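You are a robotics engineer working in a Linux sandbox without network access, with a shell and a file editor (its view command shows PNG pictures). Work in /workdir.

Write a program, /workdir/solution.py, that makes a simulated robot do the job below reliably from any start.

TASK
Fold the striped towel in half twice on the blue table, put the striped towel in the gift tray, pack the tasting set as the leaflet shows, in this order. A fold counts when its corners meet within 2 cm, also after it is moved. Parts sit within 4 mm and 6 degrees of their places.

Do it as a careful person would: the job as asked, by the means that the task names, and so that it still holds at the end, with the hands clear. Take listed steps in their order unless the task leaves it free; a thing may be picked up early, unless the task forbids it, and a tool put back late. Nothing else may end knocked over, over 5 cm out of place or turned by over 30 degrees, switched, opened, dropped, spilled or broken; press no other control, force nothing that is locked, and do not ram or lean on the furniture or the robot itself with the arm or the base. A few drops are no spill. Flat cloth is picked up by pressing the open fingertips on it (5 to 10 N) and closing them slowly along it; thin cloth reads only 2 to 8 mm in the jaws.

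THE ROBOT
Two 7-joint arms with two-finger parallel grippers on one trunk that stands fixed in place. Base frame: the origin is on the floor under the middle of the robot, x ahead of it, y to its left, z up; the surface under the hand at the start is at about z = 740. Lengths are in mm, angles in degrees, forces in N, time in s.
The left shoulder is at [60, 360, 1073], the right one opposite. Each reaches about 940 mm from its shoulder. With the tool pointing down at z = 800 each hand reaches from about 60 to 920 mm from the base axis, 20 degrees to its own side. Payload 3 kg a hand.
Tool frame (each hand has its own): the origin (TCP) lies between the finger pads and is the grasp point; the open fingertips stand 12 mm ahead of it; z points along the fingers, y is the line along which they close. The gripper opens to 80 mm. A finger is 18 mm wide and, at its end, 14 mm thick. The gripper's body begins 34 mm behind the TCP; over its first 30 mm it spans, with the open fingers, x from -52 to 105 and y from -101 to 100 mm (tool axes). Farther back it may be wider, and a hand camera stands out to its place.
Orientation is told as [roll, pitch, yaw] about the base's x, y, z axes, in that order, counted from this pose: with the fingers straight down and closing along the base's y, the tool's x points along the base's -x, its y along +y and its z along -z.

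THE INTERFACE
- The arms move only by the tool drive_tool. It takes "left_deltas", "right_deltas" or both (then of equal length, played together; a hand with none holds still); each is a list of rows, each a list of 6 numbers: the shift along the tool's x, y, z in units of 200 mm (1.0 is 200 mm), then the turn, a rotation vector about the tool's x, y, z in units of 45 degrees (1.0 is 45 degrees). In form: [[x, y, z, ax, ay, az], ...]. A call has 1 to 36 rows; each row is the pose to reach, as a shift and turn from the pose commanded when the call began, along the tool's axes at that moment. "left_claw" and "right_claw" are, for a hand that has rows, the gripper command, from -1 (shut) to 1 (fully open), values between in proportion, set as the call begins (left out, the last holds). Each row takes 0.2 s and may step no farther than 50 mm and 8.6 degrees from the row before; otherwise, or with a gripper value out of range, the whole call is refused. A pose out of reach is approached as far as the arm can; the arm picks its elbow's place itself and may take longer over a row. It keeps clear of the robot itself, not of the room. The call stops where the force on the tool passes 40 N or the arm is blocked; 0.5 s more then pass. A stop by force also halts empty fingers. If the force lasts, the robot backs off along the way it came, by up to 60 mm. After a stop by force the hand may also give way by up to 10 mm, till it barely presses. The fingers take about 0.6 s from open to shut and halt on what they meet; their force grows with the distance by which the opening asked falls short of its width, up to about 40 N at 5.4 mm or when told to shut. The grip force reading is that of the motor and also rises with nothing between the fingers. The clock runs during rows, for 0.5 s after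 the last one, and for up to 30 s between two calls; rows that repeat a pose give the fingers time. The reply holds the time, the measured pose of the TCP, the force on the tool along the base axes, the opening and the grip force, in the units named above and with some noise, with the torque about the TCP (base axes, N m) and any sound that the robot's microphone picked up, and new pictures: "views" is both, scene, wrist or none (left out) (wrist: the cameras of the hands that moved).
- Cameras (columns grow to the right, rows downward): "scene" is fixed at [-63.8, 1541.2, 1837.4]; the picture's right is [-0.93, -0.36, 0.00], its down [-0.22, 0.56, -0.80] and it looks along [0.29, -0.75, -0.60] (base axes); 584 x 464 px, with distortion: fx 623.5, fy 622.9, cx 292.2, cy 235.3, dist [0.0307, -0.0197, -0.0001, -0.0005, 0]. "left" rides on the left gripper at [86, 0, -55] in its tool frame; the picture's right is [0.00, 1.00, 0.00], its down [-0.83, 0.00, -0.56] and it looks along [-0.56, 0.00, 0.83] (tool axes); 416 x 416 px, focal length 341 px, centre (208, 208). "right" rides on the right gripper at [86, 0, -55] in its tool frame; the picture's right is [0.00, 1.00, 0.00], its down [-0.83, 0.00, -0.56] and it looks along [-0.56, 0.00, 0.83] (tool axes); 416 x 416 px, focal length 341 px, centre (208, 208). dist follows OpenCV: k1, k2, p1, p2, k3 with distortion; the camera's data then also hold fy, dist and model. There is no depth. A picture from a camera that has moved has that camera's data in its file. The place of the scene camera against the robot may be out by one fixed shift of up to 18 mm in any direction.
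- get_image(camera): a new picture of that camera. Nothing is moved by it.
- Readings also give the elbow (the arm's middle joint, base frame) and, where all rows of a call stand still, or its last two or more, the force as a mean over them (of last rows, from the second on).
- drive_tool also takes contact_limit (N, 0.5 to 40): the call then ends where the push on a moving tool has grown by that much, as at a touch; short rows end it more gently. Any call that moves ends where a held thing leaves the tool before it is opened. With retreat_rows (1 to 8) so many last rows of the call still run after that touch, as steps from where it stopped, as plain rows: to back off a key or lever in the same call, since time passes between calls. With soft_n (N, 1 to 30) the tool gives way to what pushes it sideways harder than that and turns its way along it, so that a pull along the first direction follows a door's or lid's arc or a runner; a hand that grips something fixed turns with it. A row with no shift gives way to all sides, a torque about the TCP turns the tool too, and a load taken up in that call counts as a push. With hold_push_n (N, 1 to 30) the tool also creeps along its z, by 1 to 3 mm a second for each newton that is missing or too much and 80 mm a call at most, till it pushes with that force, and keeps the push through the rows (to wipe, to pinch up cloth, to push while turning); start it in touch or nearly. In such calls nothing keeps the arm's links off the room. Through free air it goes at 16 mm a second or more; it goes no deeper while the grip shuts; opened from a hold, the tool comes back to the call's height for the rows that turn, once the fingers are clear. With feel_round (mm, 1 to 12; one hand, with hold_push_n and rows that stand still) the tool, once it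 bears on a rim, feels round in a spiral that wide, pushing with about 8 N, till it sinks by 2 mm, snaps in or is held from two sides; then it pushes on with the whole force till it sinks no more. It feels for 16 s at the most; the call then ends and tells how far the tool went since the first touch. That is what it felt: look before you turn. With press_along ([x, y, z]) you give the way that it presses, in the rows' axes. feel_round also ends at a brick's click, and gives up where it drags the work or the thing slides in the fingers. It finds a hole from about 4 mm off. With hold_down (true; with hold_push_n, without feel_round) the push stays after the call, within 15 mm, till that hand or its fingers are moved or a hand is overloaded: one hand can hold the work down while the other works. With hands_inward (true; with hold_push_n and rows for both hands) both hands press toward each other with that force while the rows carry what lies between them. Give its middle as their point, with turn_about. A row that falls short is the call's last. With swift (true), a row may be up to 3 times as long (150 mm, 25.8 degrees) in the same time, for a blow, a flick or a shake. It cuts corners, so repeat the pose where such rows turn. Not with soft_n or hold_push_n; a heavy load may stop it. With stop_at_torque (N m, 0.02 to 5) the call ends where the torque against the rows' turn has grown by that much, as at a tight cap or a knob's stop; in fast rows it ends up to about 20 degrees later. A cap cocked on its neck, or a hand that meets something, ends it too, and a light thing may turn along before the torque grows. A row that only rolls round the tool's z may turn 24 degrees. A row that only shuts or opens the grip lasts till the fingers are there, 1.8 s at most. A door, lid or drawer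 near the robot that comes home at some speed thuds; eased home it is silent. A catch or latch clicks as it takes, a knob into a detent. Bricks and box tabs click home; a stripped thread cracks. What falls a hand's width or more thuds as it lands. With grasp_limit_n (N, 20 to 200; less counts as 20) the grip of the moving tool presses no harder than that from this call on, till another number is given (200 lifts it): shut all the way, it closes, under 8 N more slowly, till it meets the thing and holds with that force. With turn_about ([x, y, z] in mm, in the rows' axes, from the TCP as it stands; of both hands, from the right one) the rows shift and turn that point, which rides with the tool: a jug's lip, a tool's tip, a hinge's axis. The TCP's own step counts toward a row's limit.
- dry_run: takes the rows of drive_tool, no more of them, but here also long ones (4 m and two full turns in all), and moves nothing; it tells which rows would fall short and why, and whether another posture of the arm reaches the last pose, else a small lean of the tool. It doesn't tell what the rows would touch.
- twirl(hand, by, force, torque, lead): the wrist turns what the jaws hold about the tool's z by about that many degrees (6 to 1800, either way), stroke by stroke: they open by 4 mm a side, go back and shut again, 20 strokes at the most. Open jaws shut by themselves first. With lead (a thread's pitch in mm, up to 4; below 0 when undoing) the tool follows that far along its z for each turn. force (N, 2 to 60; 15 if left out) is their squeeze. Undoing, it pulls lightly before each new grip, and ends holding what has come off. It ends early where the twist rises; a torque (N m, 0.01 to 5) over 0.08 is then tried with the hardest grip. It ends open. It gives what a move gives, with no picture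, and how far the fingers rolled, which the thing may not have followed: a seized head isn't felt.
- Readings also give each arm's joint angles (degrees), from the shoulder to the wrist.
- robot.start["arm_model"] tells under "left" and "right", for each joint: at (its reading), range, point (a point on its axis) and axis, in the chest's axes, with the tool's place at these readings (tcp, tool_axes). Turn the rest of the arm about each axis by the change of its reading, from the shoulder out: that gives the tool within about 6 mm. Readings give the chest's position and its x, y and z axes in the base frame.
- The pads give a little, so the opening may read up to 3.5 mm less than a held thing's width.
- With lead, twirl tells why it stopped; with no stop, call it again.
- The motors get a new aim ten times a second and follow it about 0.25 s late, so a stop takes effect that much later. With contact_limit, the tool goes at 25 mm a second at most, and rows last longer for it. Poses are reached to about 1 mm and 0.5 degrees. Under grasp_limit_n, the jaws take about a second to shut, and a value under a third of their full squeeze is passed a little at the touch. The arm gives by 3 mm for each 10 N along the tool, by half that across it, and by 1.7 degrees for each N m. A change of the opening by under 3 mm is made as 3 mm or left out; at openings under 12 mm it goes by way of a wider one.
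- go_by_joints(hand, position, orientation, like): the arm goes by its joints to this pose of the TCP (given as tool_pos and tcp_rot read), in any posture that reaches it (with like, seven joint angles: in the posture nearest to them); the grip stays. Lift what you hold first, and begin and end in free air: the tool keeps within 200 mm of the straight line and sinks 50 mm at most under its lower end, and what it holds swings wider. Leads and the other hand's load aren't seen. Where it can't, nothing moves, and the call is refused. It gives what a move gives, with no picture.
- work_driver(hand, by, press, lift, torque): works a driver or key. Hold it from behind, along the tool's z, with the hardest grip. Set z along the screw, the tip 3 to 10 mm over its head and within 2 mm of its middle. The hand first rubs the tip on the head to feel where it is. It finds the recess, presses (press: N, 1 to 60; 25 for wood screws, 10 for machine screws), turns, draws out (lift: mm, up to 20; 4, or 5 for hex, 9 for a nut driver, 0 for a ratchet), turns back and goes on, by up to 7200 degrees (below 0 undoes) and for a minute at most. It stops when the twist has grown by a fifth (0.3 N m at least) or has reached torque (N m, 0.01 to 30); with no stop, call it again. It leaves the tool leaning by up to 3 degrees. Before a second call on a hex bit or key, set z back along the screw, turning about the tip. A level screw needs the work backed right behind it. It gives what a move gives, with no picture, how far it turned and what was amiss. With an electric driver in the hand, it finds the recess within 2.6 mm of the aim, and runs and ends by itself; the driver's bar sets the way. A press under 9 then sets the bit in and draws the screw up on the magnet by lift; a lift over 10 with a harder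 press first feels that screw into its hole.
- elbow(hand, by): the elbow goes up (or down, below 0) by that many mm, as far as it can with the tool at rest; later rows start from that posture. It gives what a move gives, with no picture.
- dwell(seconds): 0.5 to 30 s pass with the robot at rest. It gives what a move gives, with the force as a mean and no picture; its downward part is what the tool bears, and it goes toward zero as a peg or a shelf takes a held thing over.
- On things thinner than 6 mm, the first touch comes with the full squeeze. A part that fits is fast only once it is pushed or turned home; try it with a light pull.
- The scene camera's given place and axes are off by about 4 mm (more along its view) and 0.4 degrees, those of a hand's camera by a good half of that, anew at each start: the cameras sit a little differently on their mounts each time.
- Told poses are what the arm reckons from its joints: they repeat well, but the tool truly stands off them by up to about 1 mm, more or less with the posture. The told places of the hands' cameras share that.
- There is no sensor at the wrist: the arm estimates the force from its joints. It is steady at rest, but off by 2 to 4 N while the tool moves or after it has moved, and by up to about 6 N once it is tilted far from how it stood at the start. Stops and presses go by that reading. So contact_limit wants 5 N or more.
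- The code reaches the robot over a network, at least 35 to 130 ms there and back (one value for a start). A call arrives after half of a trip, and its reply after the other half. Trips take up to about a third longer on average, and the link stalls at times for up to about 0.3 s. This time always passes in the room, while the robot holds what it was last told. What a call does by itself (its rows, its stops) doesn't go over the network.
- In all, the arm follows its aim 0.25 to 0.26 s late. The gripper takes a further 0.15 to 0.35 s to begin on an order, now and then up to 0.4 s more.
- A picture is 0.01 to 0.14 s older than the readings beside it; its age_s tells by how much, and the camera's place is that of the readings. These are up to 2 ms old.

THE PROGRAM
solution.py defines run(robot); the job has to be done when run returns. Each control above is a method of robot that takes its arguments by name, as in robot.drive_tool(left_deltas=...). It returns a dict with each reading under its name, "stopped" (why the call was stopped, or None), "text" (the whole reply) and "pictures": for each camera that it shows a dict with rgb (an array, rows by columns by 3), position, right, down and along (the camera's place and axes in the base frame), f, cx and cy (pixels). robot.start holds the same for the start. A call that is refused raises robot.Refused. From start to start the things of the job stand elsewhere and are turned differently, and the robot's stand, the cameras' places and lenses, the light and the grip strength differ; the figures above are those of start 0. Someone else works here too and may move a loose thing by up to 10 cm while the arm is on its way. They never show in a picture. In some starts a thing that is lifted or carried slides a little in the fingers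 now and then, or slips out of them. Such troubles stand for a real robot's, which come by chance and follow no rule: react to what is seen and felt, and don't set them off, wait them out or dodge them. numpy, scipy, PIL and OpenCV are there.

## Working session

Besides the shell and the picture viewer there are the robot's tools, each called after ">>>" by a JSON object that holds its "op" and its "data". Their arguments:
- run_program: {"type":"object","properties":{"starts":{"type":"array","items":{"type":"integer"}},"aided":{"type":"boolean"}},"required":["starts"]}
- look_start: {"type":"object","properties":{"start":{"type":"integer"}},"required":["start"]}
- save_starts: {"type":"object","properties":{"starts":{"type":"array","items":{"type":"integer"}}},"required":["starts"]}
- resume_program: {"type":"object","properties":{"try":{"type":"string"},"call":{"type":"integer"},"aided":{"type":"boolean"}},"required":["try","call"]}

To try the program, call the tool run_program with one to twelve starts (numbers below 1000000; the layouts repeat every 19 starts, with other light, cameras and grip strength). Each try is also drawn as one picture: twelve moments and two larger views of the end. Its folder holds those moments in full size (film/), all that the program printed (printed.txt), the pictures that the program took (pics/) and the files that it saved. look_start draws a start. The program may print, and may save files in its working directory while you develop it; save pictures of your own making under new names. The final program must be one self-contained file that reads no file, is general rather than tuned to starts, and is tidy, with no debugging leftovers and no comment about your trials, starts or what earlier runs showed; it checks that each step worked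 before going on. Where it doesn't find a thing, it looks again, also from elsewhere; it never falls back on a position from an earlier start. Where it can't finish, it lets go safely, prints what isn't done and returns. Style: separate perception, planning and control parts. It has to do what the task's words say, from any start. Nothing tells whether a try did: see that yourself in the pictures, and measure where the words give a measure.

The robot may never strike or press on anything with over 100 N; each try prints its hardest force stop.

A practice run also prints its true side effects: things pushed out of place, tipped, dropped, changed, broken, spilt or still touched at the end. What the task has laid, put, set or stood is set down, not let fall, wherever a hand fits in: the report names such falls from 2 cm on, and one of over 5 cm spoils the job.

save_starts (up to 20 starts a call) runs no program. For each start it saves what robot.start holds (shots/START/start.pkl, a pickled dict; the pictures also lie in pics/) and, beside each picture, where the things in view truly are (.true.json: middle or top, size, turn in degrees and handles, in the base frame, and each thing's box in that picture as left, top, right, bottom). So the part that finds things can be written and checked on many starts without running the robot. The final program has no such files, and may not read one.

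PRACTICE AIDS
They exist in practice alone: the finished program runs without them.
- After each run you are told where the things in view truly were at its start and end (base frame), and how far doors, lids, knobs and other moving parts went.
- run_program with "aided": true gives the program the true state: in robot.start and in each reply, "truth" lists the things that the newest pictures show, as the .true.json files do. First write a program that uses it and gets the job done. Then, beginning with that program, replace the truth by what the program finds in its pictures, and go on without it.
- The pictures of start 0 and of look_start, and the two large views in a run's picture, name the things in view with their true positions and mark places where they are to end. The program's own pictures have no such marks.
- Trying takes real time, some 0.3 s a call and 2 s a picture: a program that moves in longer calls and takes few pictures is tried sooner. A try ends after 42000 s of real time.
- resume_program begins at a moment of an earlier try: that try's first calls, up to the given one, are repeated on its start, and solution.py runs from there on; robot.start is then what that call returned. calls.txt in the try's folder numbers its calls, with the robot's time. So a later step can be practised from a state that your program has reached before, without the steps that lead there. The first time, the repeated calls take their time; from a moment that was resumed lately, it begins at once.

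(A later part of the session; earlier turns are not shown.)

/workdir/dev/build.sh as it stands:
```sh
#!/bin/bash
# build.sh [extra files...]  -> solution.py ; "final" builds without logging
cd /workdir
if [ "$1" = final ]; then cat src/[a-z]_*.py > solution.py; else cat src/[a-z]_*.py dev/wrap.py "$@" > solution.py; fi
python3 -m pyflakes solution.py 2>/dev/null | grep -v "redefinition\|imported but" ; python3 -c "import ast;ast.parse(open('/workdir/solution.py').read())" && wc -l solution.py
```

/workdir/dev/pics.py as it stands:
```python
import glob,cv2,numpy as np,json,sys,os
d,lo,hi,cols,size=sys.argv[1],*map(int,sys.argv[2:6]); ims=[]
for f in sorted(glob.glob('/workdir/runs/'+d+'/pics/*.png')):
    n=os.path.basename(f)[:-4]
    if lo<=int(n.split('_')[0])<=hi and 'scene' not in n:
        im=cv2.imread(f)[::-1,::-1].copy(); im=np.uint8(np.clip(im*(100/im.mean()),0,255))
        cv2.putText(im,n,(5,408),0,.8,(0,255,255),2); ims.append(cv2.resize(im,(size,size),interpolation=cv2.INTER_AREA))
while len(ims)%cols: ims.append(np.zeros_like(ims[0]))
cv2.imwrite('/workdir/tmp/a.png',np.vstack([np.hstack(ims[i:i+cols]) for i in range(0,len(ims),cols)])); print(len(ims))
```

```bash
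cd /workdir; cat runs/$(ls runs|tail -1)/log.txt | grep -v "^ *[0-9.]* #[0-9]*   \.\|draw_to" | cut -c1-230;  python3 dev/pics.py $(ls runs|tail -1) 1 999 6 260
```

```text
 77.5 #0 [[-15, 12, 36, 118, -8, 51, 24], [22, -5, 19, 148, 3, 36, 39]]
 79.8 #1   J ['go', 'inspect_towel'] ('l', [474, 168, 1058], [-15, -9, 38, 127, 6, 72, 0], [83, 314, 1395]) ('r', [474, -131, 1057], [18, -5, 10, 124, 2, 72, 7], [106, -330, 1395])
 80.6 #2   J ['look', 'inspect_towel'] ('l', [474, 168, 1058], [-15, -9, 38, 127, 6, 72, 0], [83, 314, 1395]) ('r', [474, -131, 1057], [18, -5, 10, 124, 2, 72, 7], [106, -330, 1395])
 80.6 #2   find_cloth [[374.6, 117.7], [372.0, -79.6], [669.2, -81.8], [674.5, 116.6]] sides [298.5 197.9]  
 83.1 #2   straighten left [10, -15, 14, 137, 4, 57, -3]
 84.2 #3   straighten right [18, -12, 9, 133, 2, 58, -1]
 96.1 #10   J ['go', 'inspect_towel'] ('l', [420, 168, 1057], [11, -16, 15, 136, 5, 72, 3], [42, 341, 1399]) ('r', [421, -130, 1057], [22, -12, 8, 132, 4, 71, 8], [63, -345, 1399])
 96.8 #11   J ['look', 'inspect_towel'] ('l', [421, 168, 1057], [11, -16, 15, 136, 5, 72, 3], [42, 341, 1399]) ('r', [421, -130, 1057], [22, -12, 8, 132, 4, 71, 8], [64, -345, 1399])
 96.8 #11   find_cloth [[342.0, 116.4], [342.0, -80.4], [620.2, -82.0], [623.1, 116.7]] sides [279.7 197.8]  
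 98.9 #11   straighten left [16, -23, 10, 145, 5, 58, -4]
100.1 #12   straighten right [23, -20, 8, 141, 3, 57, -2]
100.1 #13 > fold_again
102.5 #14   J ['scoop_up', 'fold_again'] ('l', [418, 124, 914], [15, -7, 16, 158, -30, 14, -29], [92, 327, 1396]) ('r', [419, -84, 914], [22, -3, 13, 153, -33, 17, -22], [110, -318, 1393])
104.4 #15   J ['scoop_up', 'fold_again'] ('l', [349, 95, 788], [13, 16, 21, 150, -94, 15, 36], [214, 292, 1353]) ('r', [347, -55, 788], [28, 18, 12, 147, -86, 14, 33], [206, -262, 1348])
105.8 #16   J ['scoop_up', 'fold_again'] ('l', [354, 95, 746], [13, 26, 20, 145, -108, 19, 48], [256, 282, 1322]) ('r', [355, -54, 745], [29, 27, 10, 141, -97, 16, 43], [241, -241, 1318])
108.3 #17   J ['scoop_up', 'fold_again'] ('l', [375, 94, 785], [15, 18, 22, 148, -113, 25, 55], [218, 284, 1349]) ('r', [375, -54, 785], [31, 19, 11, 143, -105, 24, 53], [207, -250, 1343])
109.9 #18   J ['scoop_up', 'fold_again'] ('l', [362, 95, 780], [16, 18, 23, 149, -114, 27, 58], [217, 281, 1348]) ('r', [364, -54, 780], [32, 20, 12, 144, -106, 25, 55], [207, -247, 1342])
111.5 #19   J ['scoop_up', 'fold_again'] ('l', [352, 95, 775], [16, 19, 23, 150, -116, 28, 60], [218, 278, 1347]) ('r', [351, -54, 775], [32, 20, 12, 145, -107, 26, 58], [205, -244, 1342])
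113.2 #20   J ['scoop_up', 'fold_again'] ('l', [341, 96, 771], [17, 19, 24, 150, -115, 29, 62], [218, 276, 1346]) ('r', [341, -54, 770], [33, 20, 13, 146, -109, 26, 60], [206, -242, 1340])
113.2 #20   scoop_up gaps 2.6 2.4 
116.0 #21   J ['m', 'turn_page'] ('l', [492, 99, 884], [-8, 13, 38, 136, -15, 34, -48], [204, 329, 1365]) ('r', [492, -49, 884], [4, 16, 30, 130, -14, 35, -43], [214, -306, 1356])
117.5 #22   J ['m', 'turn_page'] ('l', [542, 101, 855], [-7, 28, 35, 118, -13, 50, -53], [276, 340, 1317]) ('r', [543, -50, 855], [2, 31, 29, 112, -10, 51, -52], [282, -308, 1307])
121.2 #23   J ['m', 'turn_page'] ('l', [341, 95, 771], [29, 18, 12, 150, -117, 25, 65], [203, 258, 1348]) ('r', [340, -52, 772], [44, 20, 2, 145, -107, 23, 61], [190, -227, 1342])
122.8 #24   J ['set_jaws', 'leave_edge'] ('l', [341, 95, 771], [29, 18, 12, 150, -117, 25, 65], [203, 258, 1348]) ('r', [340, -53, 772], [44, 20, 2, 145, -107, 23, 61], [190, -227, 1342])
125.2 #25   J ['m', 'leave_edge'] ('l', [418, 124, 914], [26, -6, 5, 158, -34, 16, -26], [96, 334, 1397]) ('r', [418, -84, 914], [32, -3, 3, 153, -34, 18, -22], [112, -320, 1393])
125.2 #25 PRINT Trying again: sabotage.
125.2 #25 > free_hands
129.6 #26   J ['m', 'go'] ('l', [421, 168, 1057], [23, -16, 3, 136, 2, 71, 5], [49, 359, 1399]) ('r', [421, -131, 1057], [29, -13, 2, 133, 2, 71, 10], [67, -353, 1399])
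130.3 #27   J ['look', 'inspect_towel'] ('l', [421, 168, 1057], [23, -16, 3, 136, 2, 71, 5], [49, 359, 1399]) ('r', [421, -131, 1057], [29, -13, 2, 133, 2, 71, 10], [67, -353, 1399])
130.3 #27   find_cloth [[342.0, 117.9], [342.0, -81.6], [619.4, -78.9], [621.6, 119.9]] sides [278.5 199.2]  
132.3 #27   straighten left [16, -23, 10, 144, 4, 58, -3]
133.4 #28   straighten right [26, -20, 6, 141, 2, 57, -1]
133.4 #29 > fold_again
136.2 #30   J ['m', 'scoop_up'] ('l', [419, 125, 914], [15, -7, 16, 158, -30, 14, -29], [92, 327, 1396]) ('r', [418, -84, 914], [25, -3, 11, 153, -33, 17, -22], [110, -319, 1393])
138.2 #31   J ['m', 'scoop_up'] ('l', [348, 95, 789], [13, 16, 22, 150, -95, 16, 36], [214, 293, 1353]) ('r', [348, -54, 789], [30, 18, 9, 146, -85, 14, 33], [203, -258, 1348])
139.5 #32   J ['m', 'scoop_up'] ('l', [354, 95, 746], [13, 26, 21, 145, -108, 19, 47], [258, 283, 1322]) ('r', [354, -54, 746], [31, 26, 8, 141, -97, 15, 44], [238, -237, 1318])
142.1 #33   J ['m', 'scoop_up'] ('l', [375, 95, 784], [14, 18, 23, 148, -113, 26, 55], [219, 285, 1348]) ('r', [374, -54, 784], [33, 19, 9, 143, -105, 23, 53], [205, -247, 1343])
143.7 #34   J ['m', 'scoop_up'] ('l', [363, 96, 780], [15, 18, 23, 149, -114, 27, 58], [219, 283, 1348]) ('r', [364, -54, 780], [34, 19, 9, 144, -106, 24, 56], [204, -245, 1342])
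145.4 #35   J ['m', 'scoop_up'] ('l', [351, 95, 775], [15, 19, 24, 150, -115, 28, 60], [219, 279, 1347]) ('r', [351, -54, 775], [35, 20, 10, 145, -107, 25, 58], [202, -241, 1342])
147.0 #36   J ['m', 'scoop_up'] ('l', [341, 95, 771], [16, 19, 25, 151, -115, 29, 61], [219, 277, 1346]) ('r', [341, -54, 770], [35, 20, 11, 146, -107, 26, 60], [202, -238, 1340])
147.0 #36   scoop_up gaps 2.6 2.6 
149.9 #37   J ['m', 'turn_page'] ('l', [491, 105, 884], [-9, 12, 38, 137, -14, 33, -49], [200, 330, 1367]) ('r', [491, -45, 883], [5, 16, 29, 130, -13, 35, -44], [214, -303, 1355])
152.3 #38   J ['m', 'turn_page'] ('l', [585, 105, 809], [-4, 43, 31, 101, -14, 61, -57], [331, 339, 1254]) ('r', [585, -45, 809], [6, 45, 26, 94, -9, 63, -55], [333, -294, 1240])
153.1 #39   J ['look', 'fold_again'] ('l', [585, 105, 809], [-4, 43, 31, 101, -14, 61, -57], [331, 339, 1254]) ('r', [586, -45, 809], [5, 46, 26, 93, -9, 64, -56], [334, -295, 1239])
153.1 #39   blue_begins 626.3 from 626.5  
153.1 #39   blue_begins 626.5 from 626.5  
154.7 #40   J ['m', 'fold_again'] ('l', [611, 105, 768], [-2, 51, 29, 93, -16, 61, -58], [353, 331, 1214]) ('r', [611, -45, 767], [7, 53, 24, 86, -11, 63, -56], [352, -286, 1200])
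155.9 #41   J ['set_jaws', 'fold_again'] ('l', [611, 105, 768], [-1, 51, 28, 92, -16, 62, -57], [353, 329, 1214]) ('r', [611, -45, 767], [7, 53, 24, 86, -11, 63, -56], [352, -286, 1200])
159.2 #42   J ['m', 'fold_again'] ('l', [571, 105, 917], [-12, 20, 39, 121, -18, 43, -51], [237, 345, 1347]) ('r', [571, -46, 918], [5, 22, 26, 115, -13, 45, -49], [242, -304, 1338])
160.4 #43   J ['m', 'fold_again'] ('l', [571, 176, 978], [-22, 7, 42, 125, -6, 48, -65], [176, 347, 1378]) ('r', [572, -115, 978], [-1, 10, 27, 121, -6, 49, -60], [191, -325, 1370])
164.2 #44   J ['m', 'go'] ('l', [496, 169, 1056], [-15, -5, 37, 123, 3, 72, 0], [107, 320, 1394]) ('r', [495, -128, 1057], [3, -1, 23, 120, 2, 72, 6], [123, -323, 1391])
165.0 #45   J ['look', 'inspect_towel'] ('l', [496, 169, 1057], [-15, -5, 37, 123, 4, 72, 0], [106, 320, 1394]) ('r', [495, -128, 1057], [4, -1, 23, 120, 2, 72, 6], [123, -323, 1391])
165.0 #45   find_cloth [[485.2, 132.5], [470.6, -65.6], [621.8, -81.9], [631.8, 125.5]] sides [149.4 203.1]  
165.0 #45 END
12
```

View /workdir/tmp/a.png

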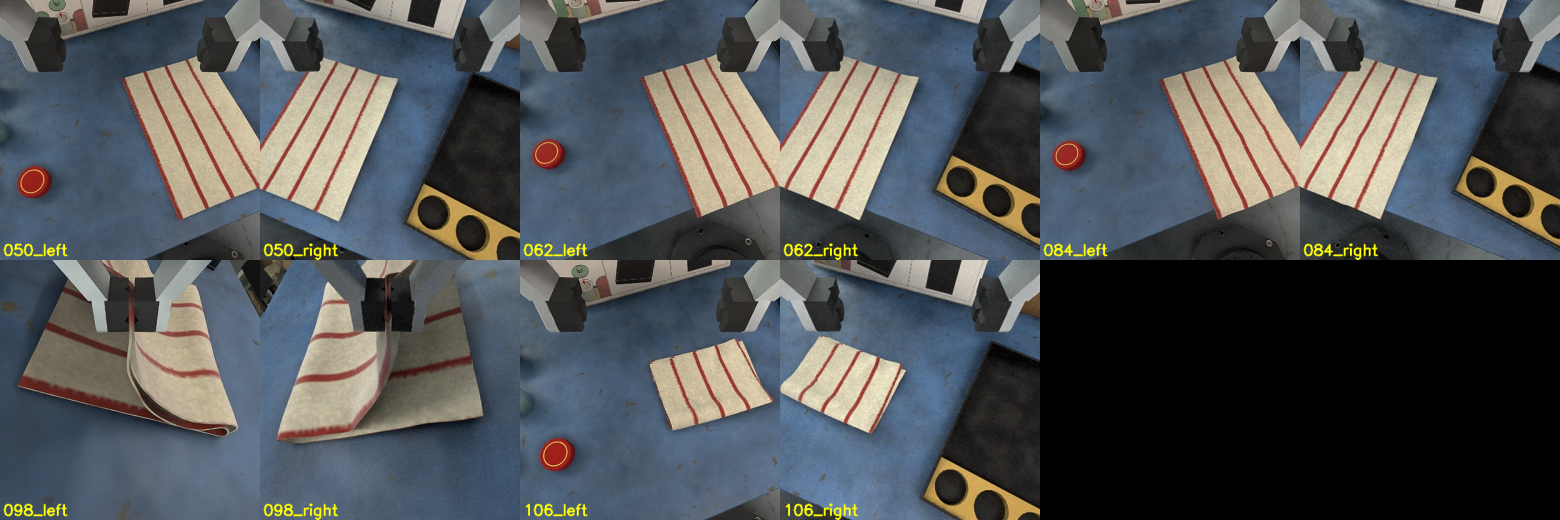

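```bash
cd /workdir && dev/build.sh final && cp solution.py tmp/final_065.py && rm -rf tmp/src_065 && cp -r src tmp/src_065 && awk 'length>131' solution.py | wc -l && sed -n '/def fold_towel/,/def lay_in_tray/p' src/j_job.py
```

```text
1930 solution.py
0
    def fold_towel(self):
        expected = self.scene.towel.mean(0), 0
        for _ in range(9):
            folds = self.inspect_towel(*expected)
            if folds == 2:
                if not corners_meet(self.scene.towel):
                    raise Trouble("the corners of the folded towel do not meet")
                return
            for hand in HANDS:
                self.rig.straighten(hand, self.rig.pose(hand)[0])
            at_edge = abs(slide_to_edge(self.scene.table, self.scene.towel)) < 3.5
            try:
                expected = self.fold_once() if folds == 0 else self.fold_again() if at_edge else self.draw_to_edge()
            except Trouble as trouble:
                print(f"Trying again: {trouble}.")
                self.let_go_of_towel()
                self.free_hands()
        raise Trouble("the towel could not be folded")

    def lay_in_tray(self):
```

>>> {"op": "run_program", "data": {"starts": [204431,954430,95278,178493,775137,774535,559604,163468,170362,431112]}}

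```text
start 204431: the program ran to its end; ended at 1049 s after 474 calls; force stops 0; side effects: none; picture: runs/065_start204431/film.png
truly, at the start (base frame, mm): striped towel middle [593.0, 26.0, 741.0], its own corners [[461.0, 234.0, 741.0], [430.0, -159.0, 742.0], [726.0, -183.0, 741.0], [757.0, 211.0, 741.0]], 100% lying open; blue table top [690.0, 10.0, 740.0], turned -90.0 degrees; gift tray top [576.0, -384.0, 745.0], turned -63.0 degrees; gift tray middle [607.0, -369.0, 752.0], turned -63.0 degrees; tea caddy middle [883.0, 359.0, 772.0], turned 12.0 degrees; tea caddy middle [644.0, 496.0, 772.0], turned 168.0 degrees; tasting cup middle [769.0, 434.0, 765.0], turned 79.0 degrees; cup infuser middle [404.0, 291.0, 760.0], turned 53.0 degrees; cup lid middle [418.0, 462.0, 752.0], turned -25.0 degrees; caddy lid middle [620.0, 375.0, 749.0], turned -79.0 degrees; caddy lid middle [523.0, 284.0, 749.0], turned -108.0 degrees
truly, at the end (base frame, mm): striped towel middle [577.0, -390.0, 749.0], its own corners [[458.0, -369.0, 749.0], [462.0, -375.0, 753.0], [459.0, -370.0, 746.0], [458.0, -370.0, 748.0]], 26% lying open; blue table top [690.0, 10.0, 740.0], turned -90.0 degrees; gift tray top [578.0, -383.0, 745.0], turned -63.0 degrees; gift tray middle [608.0, -367.0, 752.0], turned -63.0 degrees; tea caddy middle [689.0, -253.0, 777.0], turned -136.0 degrees; tea caddy middle [750.0, -369.0, 777.0], turned 49.0 degrees; tasting cup middle [719.0, -309.0, 770.0], turned -72.0 degrees; cup infuser middle [719.0, -309.0, 781.0], turned -99.0 degrees; cup lid middle [470.0, 284.0, 767.0], turned 149.0 degrees; caddy lid middle [689.0, -253.0, 803.0], turned -48.0 degrees; caddy lid middle [750.0, -369.0, 803.0], turned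 146.0 degrees
truly, parts that move: gummed tape dispenser power switch turns from 0 (shut) to 70 (open) degrees: 70 at the start, 70 to 70 on the way, 70 at the end
Trying again: the cup is not where it should be.
Trying again: stopped in row 7 (left hand): the held thing left the tool.
Trying again: the cup lid is not where it should be.
Trying again: the cup lid is not where it should be.
Trying again: the cup lid is not where it should be.
Trying again: the cup lid is not where it should be.
Trying again: the cup lid is not where it should be.
Trying again: the cup lid is not where it should be.
Trying again: the cup lid is not where it should be.
Trying again: the cup lid is not where it should be.
Trying again: the cup lid is not where it should be.
Stopped: the cup lid could not be handled. Not done: pack the tasting set, check the result.

start 954430: the program ran to its end; ended at 636 s after 316 calls; force stops 0; side effects: none; picture: runs/065_start954430/film.png
truly, at the start (base frame, mm): striped towel middle [510.0, -90.0, 741.0], its own corners [[361.0, 106.0, 741.0], [363.0, -288.0, 742.0], [660.0, -287.0, 741.0], [658.0, 108.0, 741.0]], 98% lying open; gift tray top [531.0, -505.0, 745.0], turned -107.0 degrees; gift tray middle [563.0, -515.0, 752.0], turned -107.0 degrees; tea caddy middle [681.0, 223.0, 772.0], turned 96.0 degrees; tea caddy middle [605.0, 367.0, 772.0], turned 143.0 degrees; tasting cup middle [552.0, 183.0, 765.0], turned 32.0 degrees; cup infuser middle [382.0, 297.0, 760.0], turned 85.0 degrees; cup lid middle [706.0, 382.0, 752.0], turned 126.0 degrees; caddy lid middle [506.0, 289.0, 749.0], turned -94.0 degrees; caddy lid middle [466.0, 153.0, 749.0], turned -107.0 degrees; samples carton middle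 [875.0, -530.0, 805.0], turned -93.0 degrees
truly, at the end (base frame, mm): striped towel middle [526.0, -512.0, 749.0], its own corners [[455.0, -412.0, 749.0], [455.0, -426.0, 753.0], [455.0, -413.0, 746.0], [455.0, -413.0, 748.0]], 26% lying open; blue table top [640.0, -90.0, 740.0], turned -90.0 degrees; gift tray top [532.0, -506.0, 745.0], turned -107.0 degrees; gift tray middle [564.0, -516.0, 752.0], turned -107.0 degrees; tea caddy middle [706.0, -489.0, 777.0], turned 29.0 degrees; tea caddy middle [665.0, -617.0, 777.0], turned 156.0 degrees; tasting cup middle [686.0, -551.0, 770.0], turned -134.0 degrees; cup infuser middle [686.0, -551.0, 781.0], turned 77.0 degrees; cup lid middle [685.0, -551.0, 807.0], turned 162.0 degrees; caddy lid middle [706.0, -489.0, 803.0], turned -162.0 degrees; caddy lid middle [665.0, -617.0, 803.0], turned 53.0 degrees; gummed tape dispenser feed button middle [638.0, 755.0, 885.0], slid to -0.0 (shut 0.0, open 4.0); gummed tape dispenser power switch middle [638.0, 840.0, 900.0], turned to 70.0 degrees (shut 0.0, open 70.0)
truly, parts that move: gummed tape dispenser feed button slides from 0 (shut) to 4 (open) mm: -0 at the start, -0 to -0 on the way, -0 at the end; gummed tape dispenser power switch turns from 0 (shut) to 70 (open) degrees: 70 at the start, 70 to 70 on the way, 70 at the end

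start 95278: the program ran to its end; ended at 755 s after 357 calls; force stops 0; side effects: none; picture: runs/065_start95278/film.png
truly, at the start (base frame, mm): striped towel middle [510.0, -40.0, 741.0], its own corners [[361.0, 156.0, 741.0], [363.0, -238.0, 742.0], [660.0, -237.0, 741.0], [658.0, 158.0, 741.0]], 98% lying open; blue table top [640.0, -40.0, 740.0], turned -90.0 degrees; gift tray top [459.0, -408.0, 745.0], turned -177.0 degrees; gift tray middle [460.0, -442.0, 752.0], turned -177.0 degrees; tea caddy middle [604.0, 422.0, 772.0], turned -31.0 degrees; tea caddy middle [659.0, 204.0, 772.0], turned 99.0 degrees; tasting cup middle [695.0, 324.0, 765.0], turned -172.0 degrees; cup infuser middle [354.0, 463.0, 760.0], turned 32.0 degrees; cup lid middle [553.0, 200.0, 752.0], turned -127.0 degrees; caddy lid middle [444.0, 305.0, 749.0], turned -89.0 degrees; caddy lid middle [393.0, 209.0, 749.0], turned -94.0 degrees; leaflet middle [844.0, -25.0, 873.0], turned -93.0 degrees
truly, at the end (base frame, mm): striped towel middle [464.0, -408.0, 749.0], its own corners [[543.0, -315.0, 749.0], [534.0, -315.0, 752.0], [540.0, -315.0, 746.0], [541.0, -315.0, 748.0]], 26% lying open; blue table top [640.0, -40.0, 740.0], turned -90.0 degrees; gift tray top [459.0, -408.0, 745.0], turned -177.0 degrees; gift tray middle [461.0, -442.0, 752.0], turned -177.0 degrees; tea caddy middle [533.0, -565.0, 777.0], turned -127.0 degrees; tea caddy middle [402.0, -572.0, 777.0], turned 26.0 degrees; tasting cup middle [468.0, -568.0, 770.0], turned 106.0 degrees; cup infuser middle [468.0, -568.0, 781.0], turned 81.0 degrees; cup lid middle [469.0, -568.0, 807.0], turned 163.0 degrees; caddy lid middle [533.0, -565.0, 803.0], turned 167.0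 degrees; caddy lid middle [402.0, -572.0, 803.0], turned -177.0 degrees; gummed tape dispenser feed button middle [638.0, 805.0, 885.0], slid to -0.0 (shut 0.0, open 4.0)
truly, parts that move: gummed tape dispenser feed button slides from 0 (shut) to 4 (open) mm: -0 at the start, -0 to -0 on the way, -0 at the end
Trying again: the cup is not where it should be.
Trying again: stopped in row 6 (right hand): the held thing left the tool.
Trying again: stopped in row 7 (right hand): the held thing left the tool.

start 178493: the program ran to its end; ended at 591 s after 301 calls; force stops 0; side effects: none; picture: runs/065_start178493/film.png
truly, at the start (base frame, mm): striped towel middle [510.0, -40.0, 741.0], its own corners [[361.0, 156.0, 741.0], [363.0, -238.0, 742.0], [660.0, -237.0, 741.0], [658.0, 158.0, 741.0]], 98% lying open; blue table top [640.0, -40.0, 740.0], turned -90.0 degrees; gift tray top [487.0, -448.0, 745.0], turned -3.0 degrees; gift tray middle [489.0, -414.0, 752.0], turned -3.0 degrees; tea caddy middle [756.0, 239.0, 772.0], turned 131.0 degrees; tea caddy middle [406.0, 446.0, 772.0], turned 97.0 degrees; tasting cup middle [369.0, 287.0, 765.0], turned -177.0 degrees; cup infuser middle [614.0, 254.0, 760.0], turned 91.0 degrees; cup lid middle [839.0, 297.0, 752.0], turned -2.0 degrees; caddy lid middle [505.0, 350.0, 749.0], turned -94.0 degrees; caddy lid middle [455.0, 198.0, 749.0], turned -71.0 degrees; leaflet middle [857.0, -82.0, 873.0], turned -86.0 degrees; samples carton middle [875.0, -480.0, 805.0], turned -93.0 degrees
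truly, at the end (base frame, mm): striped towel middle [488.0, -448.0, 749.0], its own corners [[567.0, -355.0, 749.0], [559.0, -355.0, 753.0], [564.0, -357.0, 746.0], [565.0, -358.0, 748.0]], 25% lying open; blue table top [640.0, -40.0, 740.0], turned -90.0 degrees; gift tray top [489.0, -450.0, 745.0], turned -3.0 degrees; gift tray middle [491.0, -416.0, 752.0], turned -3.0 degrees; tea caddy middle [430.0, -286.0, 777.0], turned 72.0 degrees; tea caddy middle [565.0, -296.0, 777.0], turned -33.0 degrees; tasting cup middle [499.0, -292.0, 770.0], turned 79.0 degrees; cup infuser middle [499.0, -292.0, 781.0], turned 16.0 degrees; cup lid middle [500.0, -294.0, 807.0], turned -84.0 degrees; caddy lid middle [430.0, -286.0, 803.0], turned 174.0 degrees; caddy lid middle [565.0, -296.0, 803.0], turned -154.0 degrees; gummed tape dispenser feed button middle [638.0, 805.0, 885.0], slid to -0.0 (shut 0.0, open 4.0)
truly, parts that move: gummed tape dispenser feed button slides from 0 (shut) to 4 (open) mm: -0 at the start, -0 to -0 on the way, -0 at the end
Trying again: the green caddy is not where it should be.

start 775137: the program ran to its end; ended at 655 s after 327 calls; force stops 0; side effects: none; picture: runs/065_start775137/film.png
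truly, at the start (base frame, mm): striped towel middle [568.0, -116.0, 741.0], its own corners [[406.0, 70.0, 741.0], [435.0, -323.0, 742.0], [731.0, -302.0, 741.0], [703.0, 91.0, 741.0]], 100% lying open; blue table top [740.0, -140.0, 740.0], turned -90.0 degrees; gift tray top [648.0, -535.0, 745.0], turned -111.0 degrees; gift tray middle [680.0, -547.0, 752.0], turned -111.0 degrees; tea caddy middle [592.0, 201.0, 772.0], turned -10.0 degrees; tea caddy middle [754.0, 178.0, 772.0], turned -64.0 degrees; tasting cup middle [800.0, -34.0, 765.0], turned -99.0 degrees; cup infuser middle [726.0, 319.0, 760.0], turned -164.0 degrees; cup lid middle [571.0, 332.0, 752.0], turned 77.0 degrees; caddy lid middle [479.0, 208.0, 749.0], turned -81.0 degrees; caddy lid middle [513.0, 123.0, 749.0], turned -99.0 degrees
truly, at the end (base frame, mm): striped towel middle [657.0, -531.0, 749.0], its own corners [[602.0, -422.0, 749.0], [598.0, -431.0, 752.0], [604.0, -424.0, 746.0], [603.0, -423.0, 748.0]], 26% lying open; blue table top [740.0, -140.0, 740.0], turned -90.0 degrees; gift tray top [652.0, -535.0, 745.0], turned -111.0 degrees; gift tray middle [684.0, -548.0, 752.0], turned -111.0 degrees; tea caddy middle [827.0, -531.0, 777.0], turned -81.0 degrees; tea caddy middle [778.0, -655.0, 777.0], turned 102.0 degrees; tasting cup middle [801.0, -595.0, 770.0], turned -173.0 degrees; cup infuser middle [801.0, -596.0, 781.0], turned 136.0 degrees; cup lid middle [802.0, -596.0, 807.0], turned 3.0 degrees; caddy lid middle [827.0, -531.0, 803.0], turned -167.0 degrees; caddy lid middle [778.0, -655.0, 803.0], turned 106.0 degrees; gummed tape dispenser feed button middle [739.0, 705.0, 885.0], slid to -0.0 (shut 0.0, open 4.0)
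truly, parts that move: gummed tape dispenser feed button slides from 0 (shut) to 4 (open) mm: -0 at the start, -0 to -0 on the way, -0 at the end

start 774535: the program ran to its end; ended at 536 s after 286 calls; force stops 0; side effects: none; picture: runs/065_start774535/film.png
truly, at the start (base frame, mm): striped towel middle [460.0, 10.0, 741.0], its own corners [[311.0, 206.0, 741.0], [313.0, -188.0, 742.0], [610.0, -187.0, 741.0], [608.0, 208.0, 741.0]], 98% lying open; blue table top [590.0, 10.0, 740.0], turned -90.0 degrees; gift tray top [540.0, -321.0, 745.0], turned 102.0 degrees; gift tray middle [506.0, -328.0, 752.0], turned 102.0 degrees; tea caddy middle [565.0, 345.0, 772.0], turned -120.0 degrees; tea caddy middle [402.0, 289.0, 772.0], turned -98.0 degrees; tasting cup middle [651.0, 464.0, 765.0], turned -124.0 degrees; cup infuser middle [612.0, 256.0, 760.0], turned 102.0 degrees; cup lid middle [485.0, 499.0, 752.0], turned 132.0 degrees; caddy lid middle [407.0, 363.0, 749.0], turned -93.0 degrees; caddy lid middle [309.0, 261.0, 749.0], turned -114.0 degrees; leaflet middle [809.0, 57.0, 873.0], turned -92.0 degrees; samples carton middle [825.0, -430.0, 805.0], turned -93.0 degrees
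truly, at the end (base frame, mm): striped towel middle [538.0, -319.0, 749.0], its own corners [[433.0, -260.0, 749.0], [436.0, -268.0, 753.0], [432.0, -262.0, 746.0], [432.0, -261.0, 748.0]], 26% lying open; blue table top [590.0, 10.0, 740.0], turned -90.0 degrees; gift tray top [540.0, -321.0, 745.0], turned 102.0 degrees; gift tray middle [507.0, -328.0, 752.0], turned 102.0 degrees; tea caddy middle [399.0, -419.0, 777.0], turned 74.0 degrees; tea caddy middle [371.0, -291.0, 777.0], turned -92.0 degrees; tasting cup middle [384.0, -355.0, 770.0], turned -133.0 degrees; cup infuser middle [384.0, -355.0, 781.0], turned 115.0 degrees; cup lid middle [384.0, -354.0, 807.0], turned 107.0 degrees; caddy lid middle [399.0, -419.0, 803.0], turned 75.0 degrees; caddy lid middle [371.0, -291.0, 803.0], turned -113.0 degrees; gummed tape dispenser feed button middle [588.0, 855.0, 885.0], slid to -0.0 (shut 0.0, open 4.0)
truly, parts that move: gummed tape dispenser feed button slides from 0 (shut) to 4 (open) mm: -0 at the start, -0 to -0 on the way, -0 at the end

start 559604: the program ran to its end; ended at 586 s after 312 calls; force stops 0; side effects: none; picture: runs/065_start559604/film.png
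truly, at the start (base frame, mm): striped towel middle [438.0, -27.0, 741.0], its own corners [[288.0, 169.0, 741.0], [292.0, -226.0, 742.0], [589.0, -223.0, 741.0], [585.0, 171.0, 741.0]], 100% lying open; blue table top [590.0, -40.0, 740.0], turned -90.0 degrees; gift tray top [476.0, -427.0, 745.0], turned -79.0 degrees; gift tray middle [509.0, -421.0, 752.0], turned -79.0 degrees; tea caddy middle [664.0, 403.0, 772.0], turned -32.0 degrees; tea caddy middle [489.0, 216.0, 772.0], turned -43.0 degrees; tasting cup middle [673.0, 236.0, 765.0], turned -51.0 degrees; cup infuser middle [529.0, 385.0, 760.0], turned 48.0 degrees; cup lid middle [405.0, 392.0, 752.0], turned -111.0 degrees; caddy lid middle [462.0, 304.0, 749.0], turned -88.0 degrees; caddy lid middle [342.0, 279.0, 749.0], turned -124.0 degrees; leaflet middle [819.0, -40.0, 873.0], turned -90.0 degrees; samples carton middle [825.0, -480.0, 805.0], turned -93.0 degrees
truly, at the end (base frame, mm): striped towel middle [476.0, -434.0, 749.0], its own corners [[372.0, -376.0, 749.0], [373.0, -383.0, 753.0], [369.0, -377.0, 746.0], [369.0, -377.0, 748.0]], 25% lying open; blue table top [590.0, -40.0, 740.0], turned -90.0 degrees; gift tray top [476.0, -427.0, 745.0], turned -79.0 degrees; gift tray middle [510.0, -421.0, 752.0], turned -79.0 degrees; tea caddy middle [621.0, -332.0, 777.0], turned -20.0 degrees; tea caddy middle [645.0, -461.0, 777.0], turned -140.0 degrees; tasting cup middle [633.0, -396.0, 770.0], turned 1.0 degrees; cup infuser middle [633.0, -396.0, 781.0], turned 39.0 degrees; cup lid middle [634.0, -395.0, 807.0], turned -128.0 degrees; caddy lid middle [621.0, -332.0, 803.0], turned -78.0 degrees; caddy lid middle [645.0, -461.0, 803.0], turned -96.0 degrees
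Trying again: the cup is not where it should be.

start 163468: the program ran to its end; ended at 511 s after 236 calls; force stops 0; side effects: none; picture: runs/065_start163468/film.png
truly, at the start (base frame, mm): striped towel middle [450.0, 78.0, 741.0], its own corners [[311.0, 282.0, 741.0], [293.0, -112.0, 742.0], [589.0, -126.0, 741.0], [608.0, 268.0, 741.0]], 99% lying open; blue table top [590.0, 60.0, 740.0], turned -90.0 degrees; gift tray top [465.0, -369.0, 745.0], turned 44.0 degrees; gift tray middle [441.0, -345.0, 752.0], turned 44.0 degrees; tea caddy middle [546.0, 452.0, 772.0], turned 1.0 degrees; tea caddy middle [662.0, 378.0, 772.0], turned 50.0 degrees; tasting cup middle [488.0, 353.0, 765.0], turned -84.0 degrees; cup infuser middle [306.0, 402.0, 760.0], turned -2.0 degrees; cup lid middle [645.0, 553.0, 752.0], turned 75.0 degrees; caddy lid middle [389.0, 412.0, 749.0], turned -80.0 degrees; caddy lid middle [394.0, 333.0, 749.0], turned -91.0 degrees; leaflet middle [797.0, 105.0, 873.0], turned -84.0 degrees
truly, at the end (base frame, mm): striped towel middle [465.0, -368.0, 749.0], its own corners [[462.0, -246.0, 749.0], [456.0, -252.0, 753.0], [462.0, -248.0, 746.0], [462.0, -247.0, 748.0]], 26% lying open; gift tray top [465.0, -370.0, 745.0], turned 44.0 degrees; gift tray middle [441.0, -345.0, 752.0], turned 44.0 degrees; tea caddy middle [305.0, -301.0, 777.0], turned -70.0 degrees; tea caddy middle [401.0, -210.0, 777.0], turned -37.0 degrees; tasting cup middle [354.0, -254.0, 770.0], turned 163.0 degrees; cup infuser middle [354.0, -254.0, 781.0], turned -94.0 degrees; cup lid middle [354.0, -255.0, 807.0], turned -56.0 degrees; caddy lid middle [305.0, -301.0, 803.0], turned -18.0 degrees; caddy lid middle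 [401.0, -210.0, 803.0], turned 165.0 degrees
truly, parts that move: gummed tape dispenser feed button slides from 0 (shut) to 4 (open) mm: -0 at the start, -0 to -0 on the way, -0 at the end
Trying again: stopped in row 14 (left hand): the held thing left the tool.

start 170362: the program ran to its end; ended at 534 s after 286 calls; force stops 0; side effects: none; picture: runs/065_start170362/film.png
truly, at the start (base frame, mm): striped towel middle [477.0, 18.0, 741.0], its own corners [[335.0, 219.0, 741.0], [324.0, -175.0, 742.0], [620.0, -184.0, 741.0], [632.0, 211.0, 741.0]], 100% lying open; blue table top [640.0, 10.0, 740.0], turned -90.0 degrees; gift tray top [589.0, -349.0, 745.0], turned 161.0 degrees; gift tray middle [578.0, -381.0, 752.0], turned 161.0 degrees; tea caddy middle [467.0, 522.0, 772.0], turned -82.0 degrees; tea caddy middle [739.0, 451.0, 772.0], turned 6.0 degrees; tasting cup middle [535.0, 423.0, 765.0], turned 84.0 degrees; cup infuser middle [724.0, 304.0, 760.0], turned 120.0 degrees; cup lid middle [366.0, 265.0, 752.0], turned -17.0 degrees; caddy lid middle [411.0, 358.0, 749.0], turned -104.0 degrees; caddy lid middle [563.0, 264.0, 749.0], turned -72.0 degrees; leaflet middle [864.0, 35.0, 873.0], turned -93.0 degrees
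truly, at the end (base frame, mm): striped towel middle [593.0, -348.0, 749.0], its own corners [[489.0, -410.0, 748.0], [495.0, -411.0, 753.0], [492.0, -413.0, 746.0], [491.0, -413.0, 748.0]], 26% lying open; gift tray top [589.0, -349.0, 745.0], turned 161.0 degrees; gift tray middle [578.0, -381.0, 752.0], turned 161.0 degrees; tea caddy middle [600.0, -522.0, 777.0], turned 140.0 degrees; tea caddy middle [476.0, -479.0, 777.0], turned -104.0 degrees; tasting cup middle [537.0, -500.0, 770.0], turned -33.0 degrees; cup infuser middle [538.0, -501.0, 781.0], turned 24.0 degrees; cup lid middle [538.0, -502.0, 807.0], turned -132.0 degrees; caddy lid middle [600.0, -522.0, 803.0], turned 134.0 degrees; caddy lid middle [476.0, -479.0, 803.0], turned -167.0 degrees
truly, parts that move: gummed tape dispenser feed button slides from 0 (shut) to 4 (open) mm: -0 at the start, -0 to -0 on the way, -0 at the end

start 431112: the program ran to its end; ended at 546 s after 276 calls; force stops 0; side effects: none; picture: runs/065_start431112/film.png
truly, at the start (base frame, mm): striped towel middle [543.0, 77.0, 741.0], its own corners [[394.0, 273.0, 741.0], [397.0, -121.0, 742.0], [693.0, -119.0, 741.0], [690.0, 275.0, 741.0]], 98% lying open; blue table top [690.0, 60.0, 740.0], turned -90.0 degrees; gift tray top [589.0, -308.0, 745.0], turned 82.0 degrees; gift tray middle [555.0, -304.0, 752.0], turned 82.0 degrees; tea caddy middle [617.0, 555.0, 772.0], turned 28.0 degrees; tea caddy middle [761.0, 228.0, 772.0], turned 46.0 degrees; tasting cup middle [635.0, 384.0, 765.0], turned 33.0 degrees; cup infuser middle [739.0, 389.0, 760.0], turned -13.0 degrees; cup lid middle [530.0, 530.0, 752.0], turned -148.0 degrees; caddy lid middle [540.0, 430.0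, 749.0], turned -70.0 degrees; caddy lid middle [517.0, 330.0, 749.0], turned -98.0 degrees; samples carton middle [925.0, -380.0, 805.0], turned -93.0 degrees; leaflet middle [921.0, 46.0, 873.0], turned -89.0 degrees
truly, at the end (base frame, mm): striped towel middle [588.0, -306.0, 749.0], its own corners [[509.0, -215.0, 748.0], [508.0, -223.0, 753.0], [505.0, -219.0, 746.0], [505.0, -218.0, 748.0]], 26% lying open; blue table top [690.0, 60.0, 740.0], turned -90.0 degrees; gift tray top [589.0, -309.0, 745.0], turned 82.0 degrees; gift tray middle [556.0, -304.0, 752.0], turned 82.0 degrees; tea caddy middle [422.0, -352.0, 777.0], turned 5.0 degrees; tea caddy middle [439.0, -221.0, 777.0], turned -20.0 degrees; tasting cup middle [430.0, -287.0, 770.0], turned 26.0 degrees; cup infuser middle [430.0, -287.0, 781.0], turned -20.0 degrees; cup lid middle [429.0, -286.0, 807.0], turned 179.0 degrees; caddy lid middle [422.0, -352.0, 803.0], turned -88.0 degrees; caddy lid middle [439.0, -221.0, 803.0], turned -172.0 degrees
truly, parts that move: gummed tape dispenser feed button slides from 0 (shut) to 4 (open) mm: -0 at the start, -0 to -0 on the way, -0 at the end; gummed tape dispenser power switch turns from 0 (shut) to 70 (open) degrees: 70 at the start, 70 to 70 on the way, 70 at the end
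```

```bash
cd /workdir; ls runs/065_start204431/pics | grep png | tail -105 | tr '\n' ' '; python3 dev/pics.py 065_start204431 345 450 8 200
```

```text
152_right.png 160_right.png 162_left.png 165_left.png 169_left.png 171_left.png 174_left.png 176_left.png 181_left.png 188_right.png 190_right.png 196_right.png 203_right.png 206_left.png 208_left.png 213_left.png 220_right.png 222_right.png 227_right.png 242_right.png 244_left.png 246_left.png 252_left.png 261_right.png 263_right.png 268_right.png 281_right.png 283_left.png 285_left.png 290_left.png 297_right.png 299_right.png 304_right.png 312_right.png 314_left.png 316_left.png 326_left.png 328_left.png 330_left.png 332_left.png 334_left.png 339_left.png 341_left.png 353_left.png 357_left.png 359_left.png 361_left.png 363_left.png 366_left.png 368_left.png 379_left.png 384_left.png 386_left.png 388_left.png 390_left.png 392_left.png 398_left.png 401_left.png 403_left.png 405_left.png 407_left.png 409_left.png 415_left.png 418_left.png 420_left.png 422_left.png 424_left.png 426_left.png 432_left.png 435_left.png 437_left.png 439_left.png 441_left.png 443_left.png 445_left.png 449_left.png 451_left.png 456_left.png 458_left.png 460_left.png 462_left.png 466_left.png 468_left.png 470_left.png 472_left.png 475_left.png 478_left.png 482_left.png 484_left.png 486_left.png 488_left.png 490_left.png 495_left.png 499_left.png 501_left.png 503_left.png 505_left.png 507_left.png 509_left.png 514_left.png 516_left.png 520_left.png 522_left.png 524_left.png 526_left.png 40
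```

```bash
cd /workdir && python3 dev/pics.py 065_start204431 314 410 7 220
```

```text
28
```

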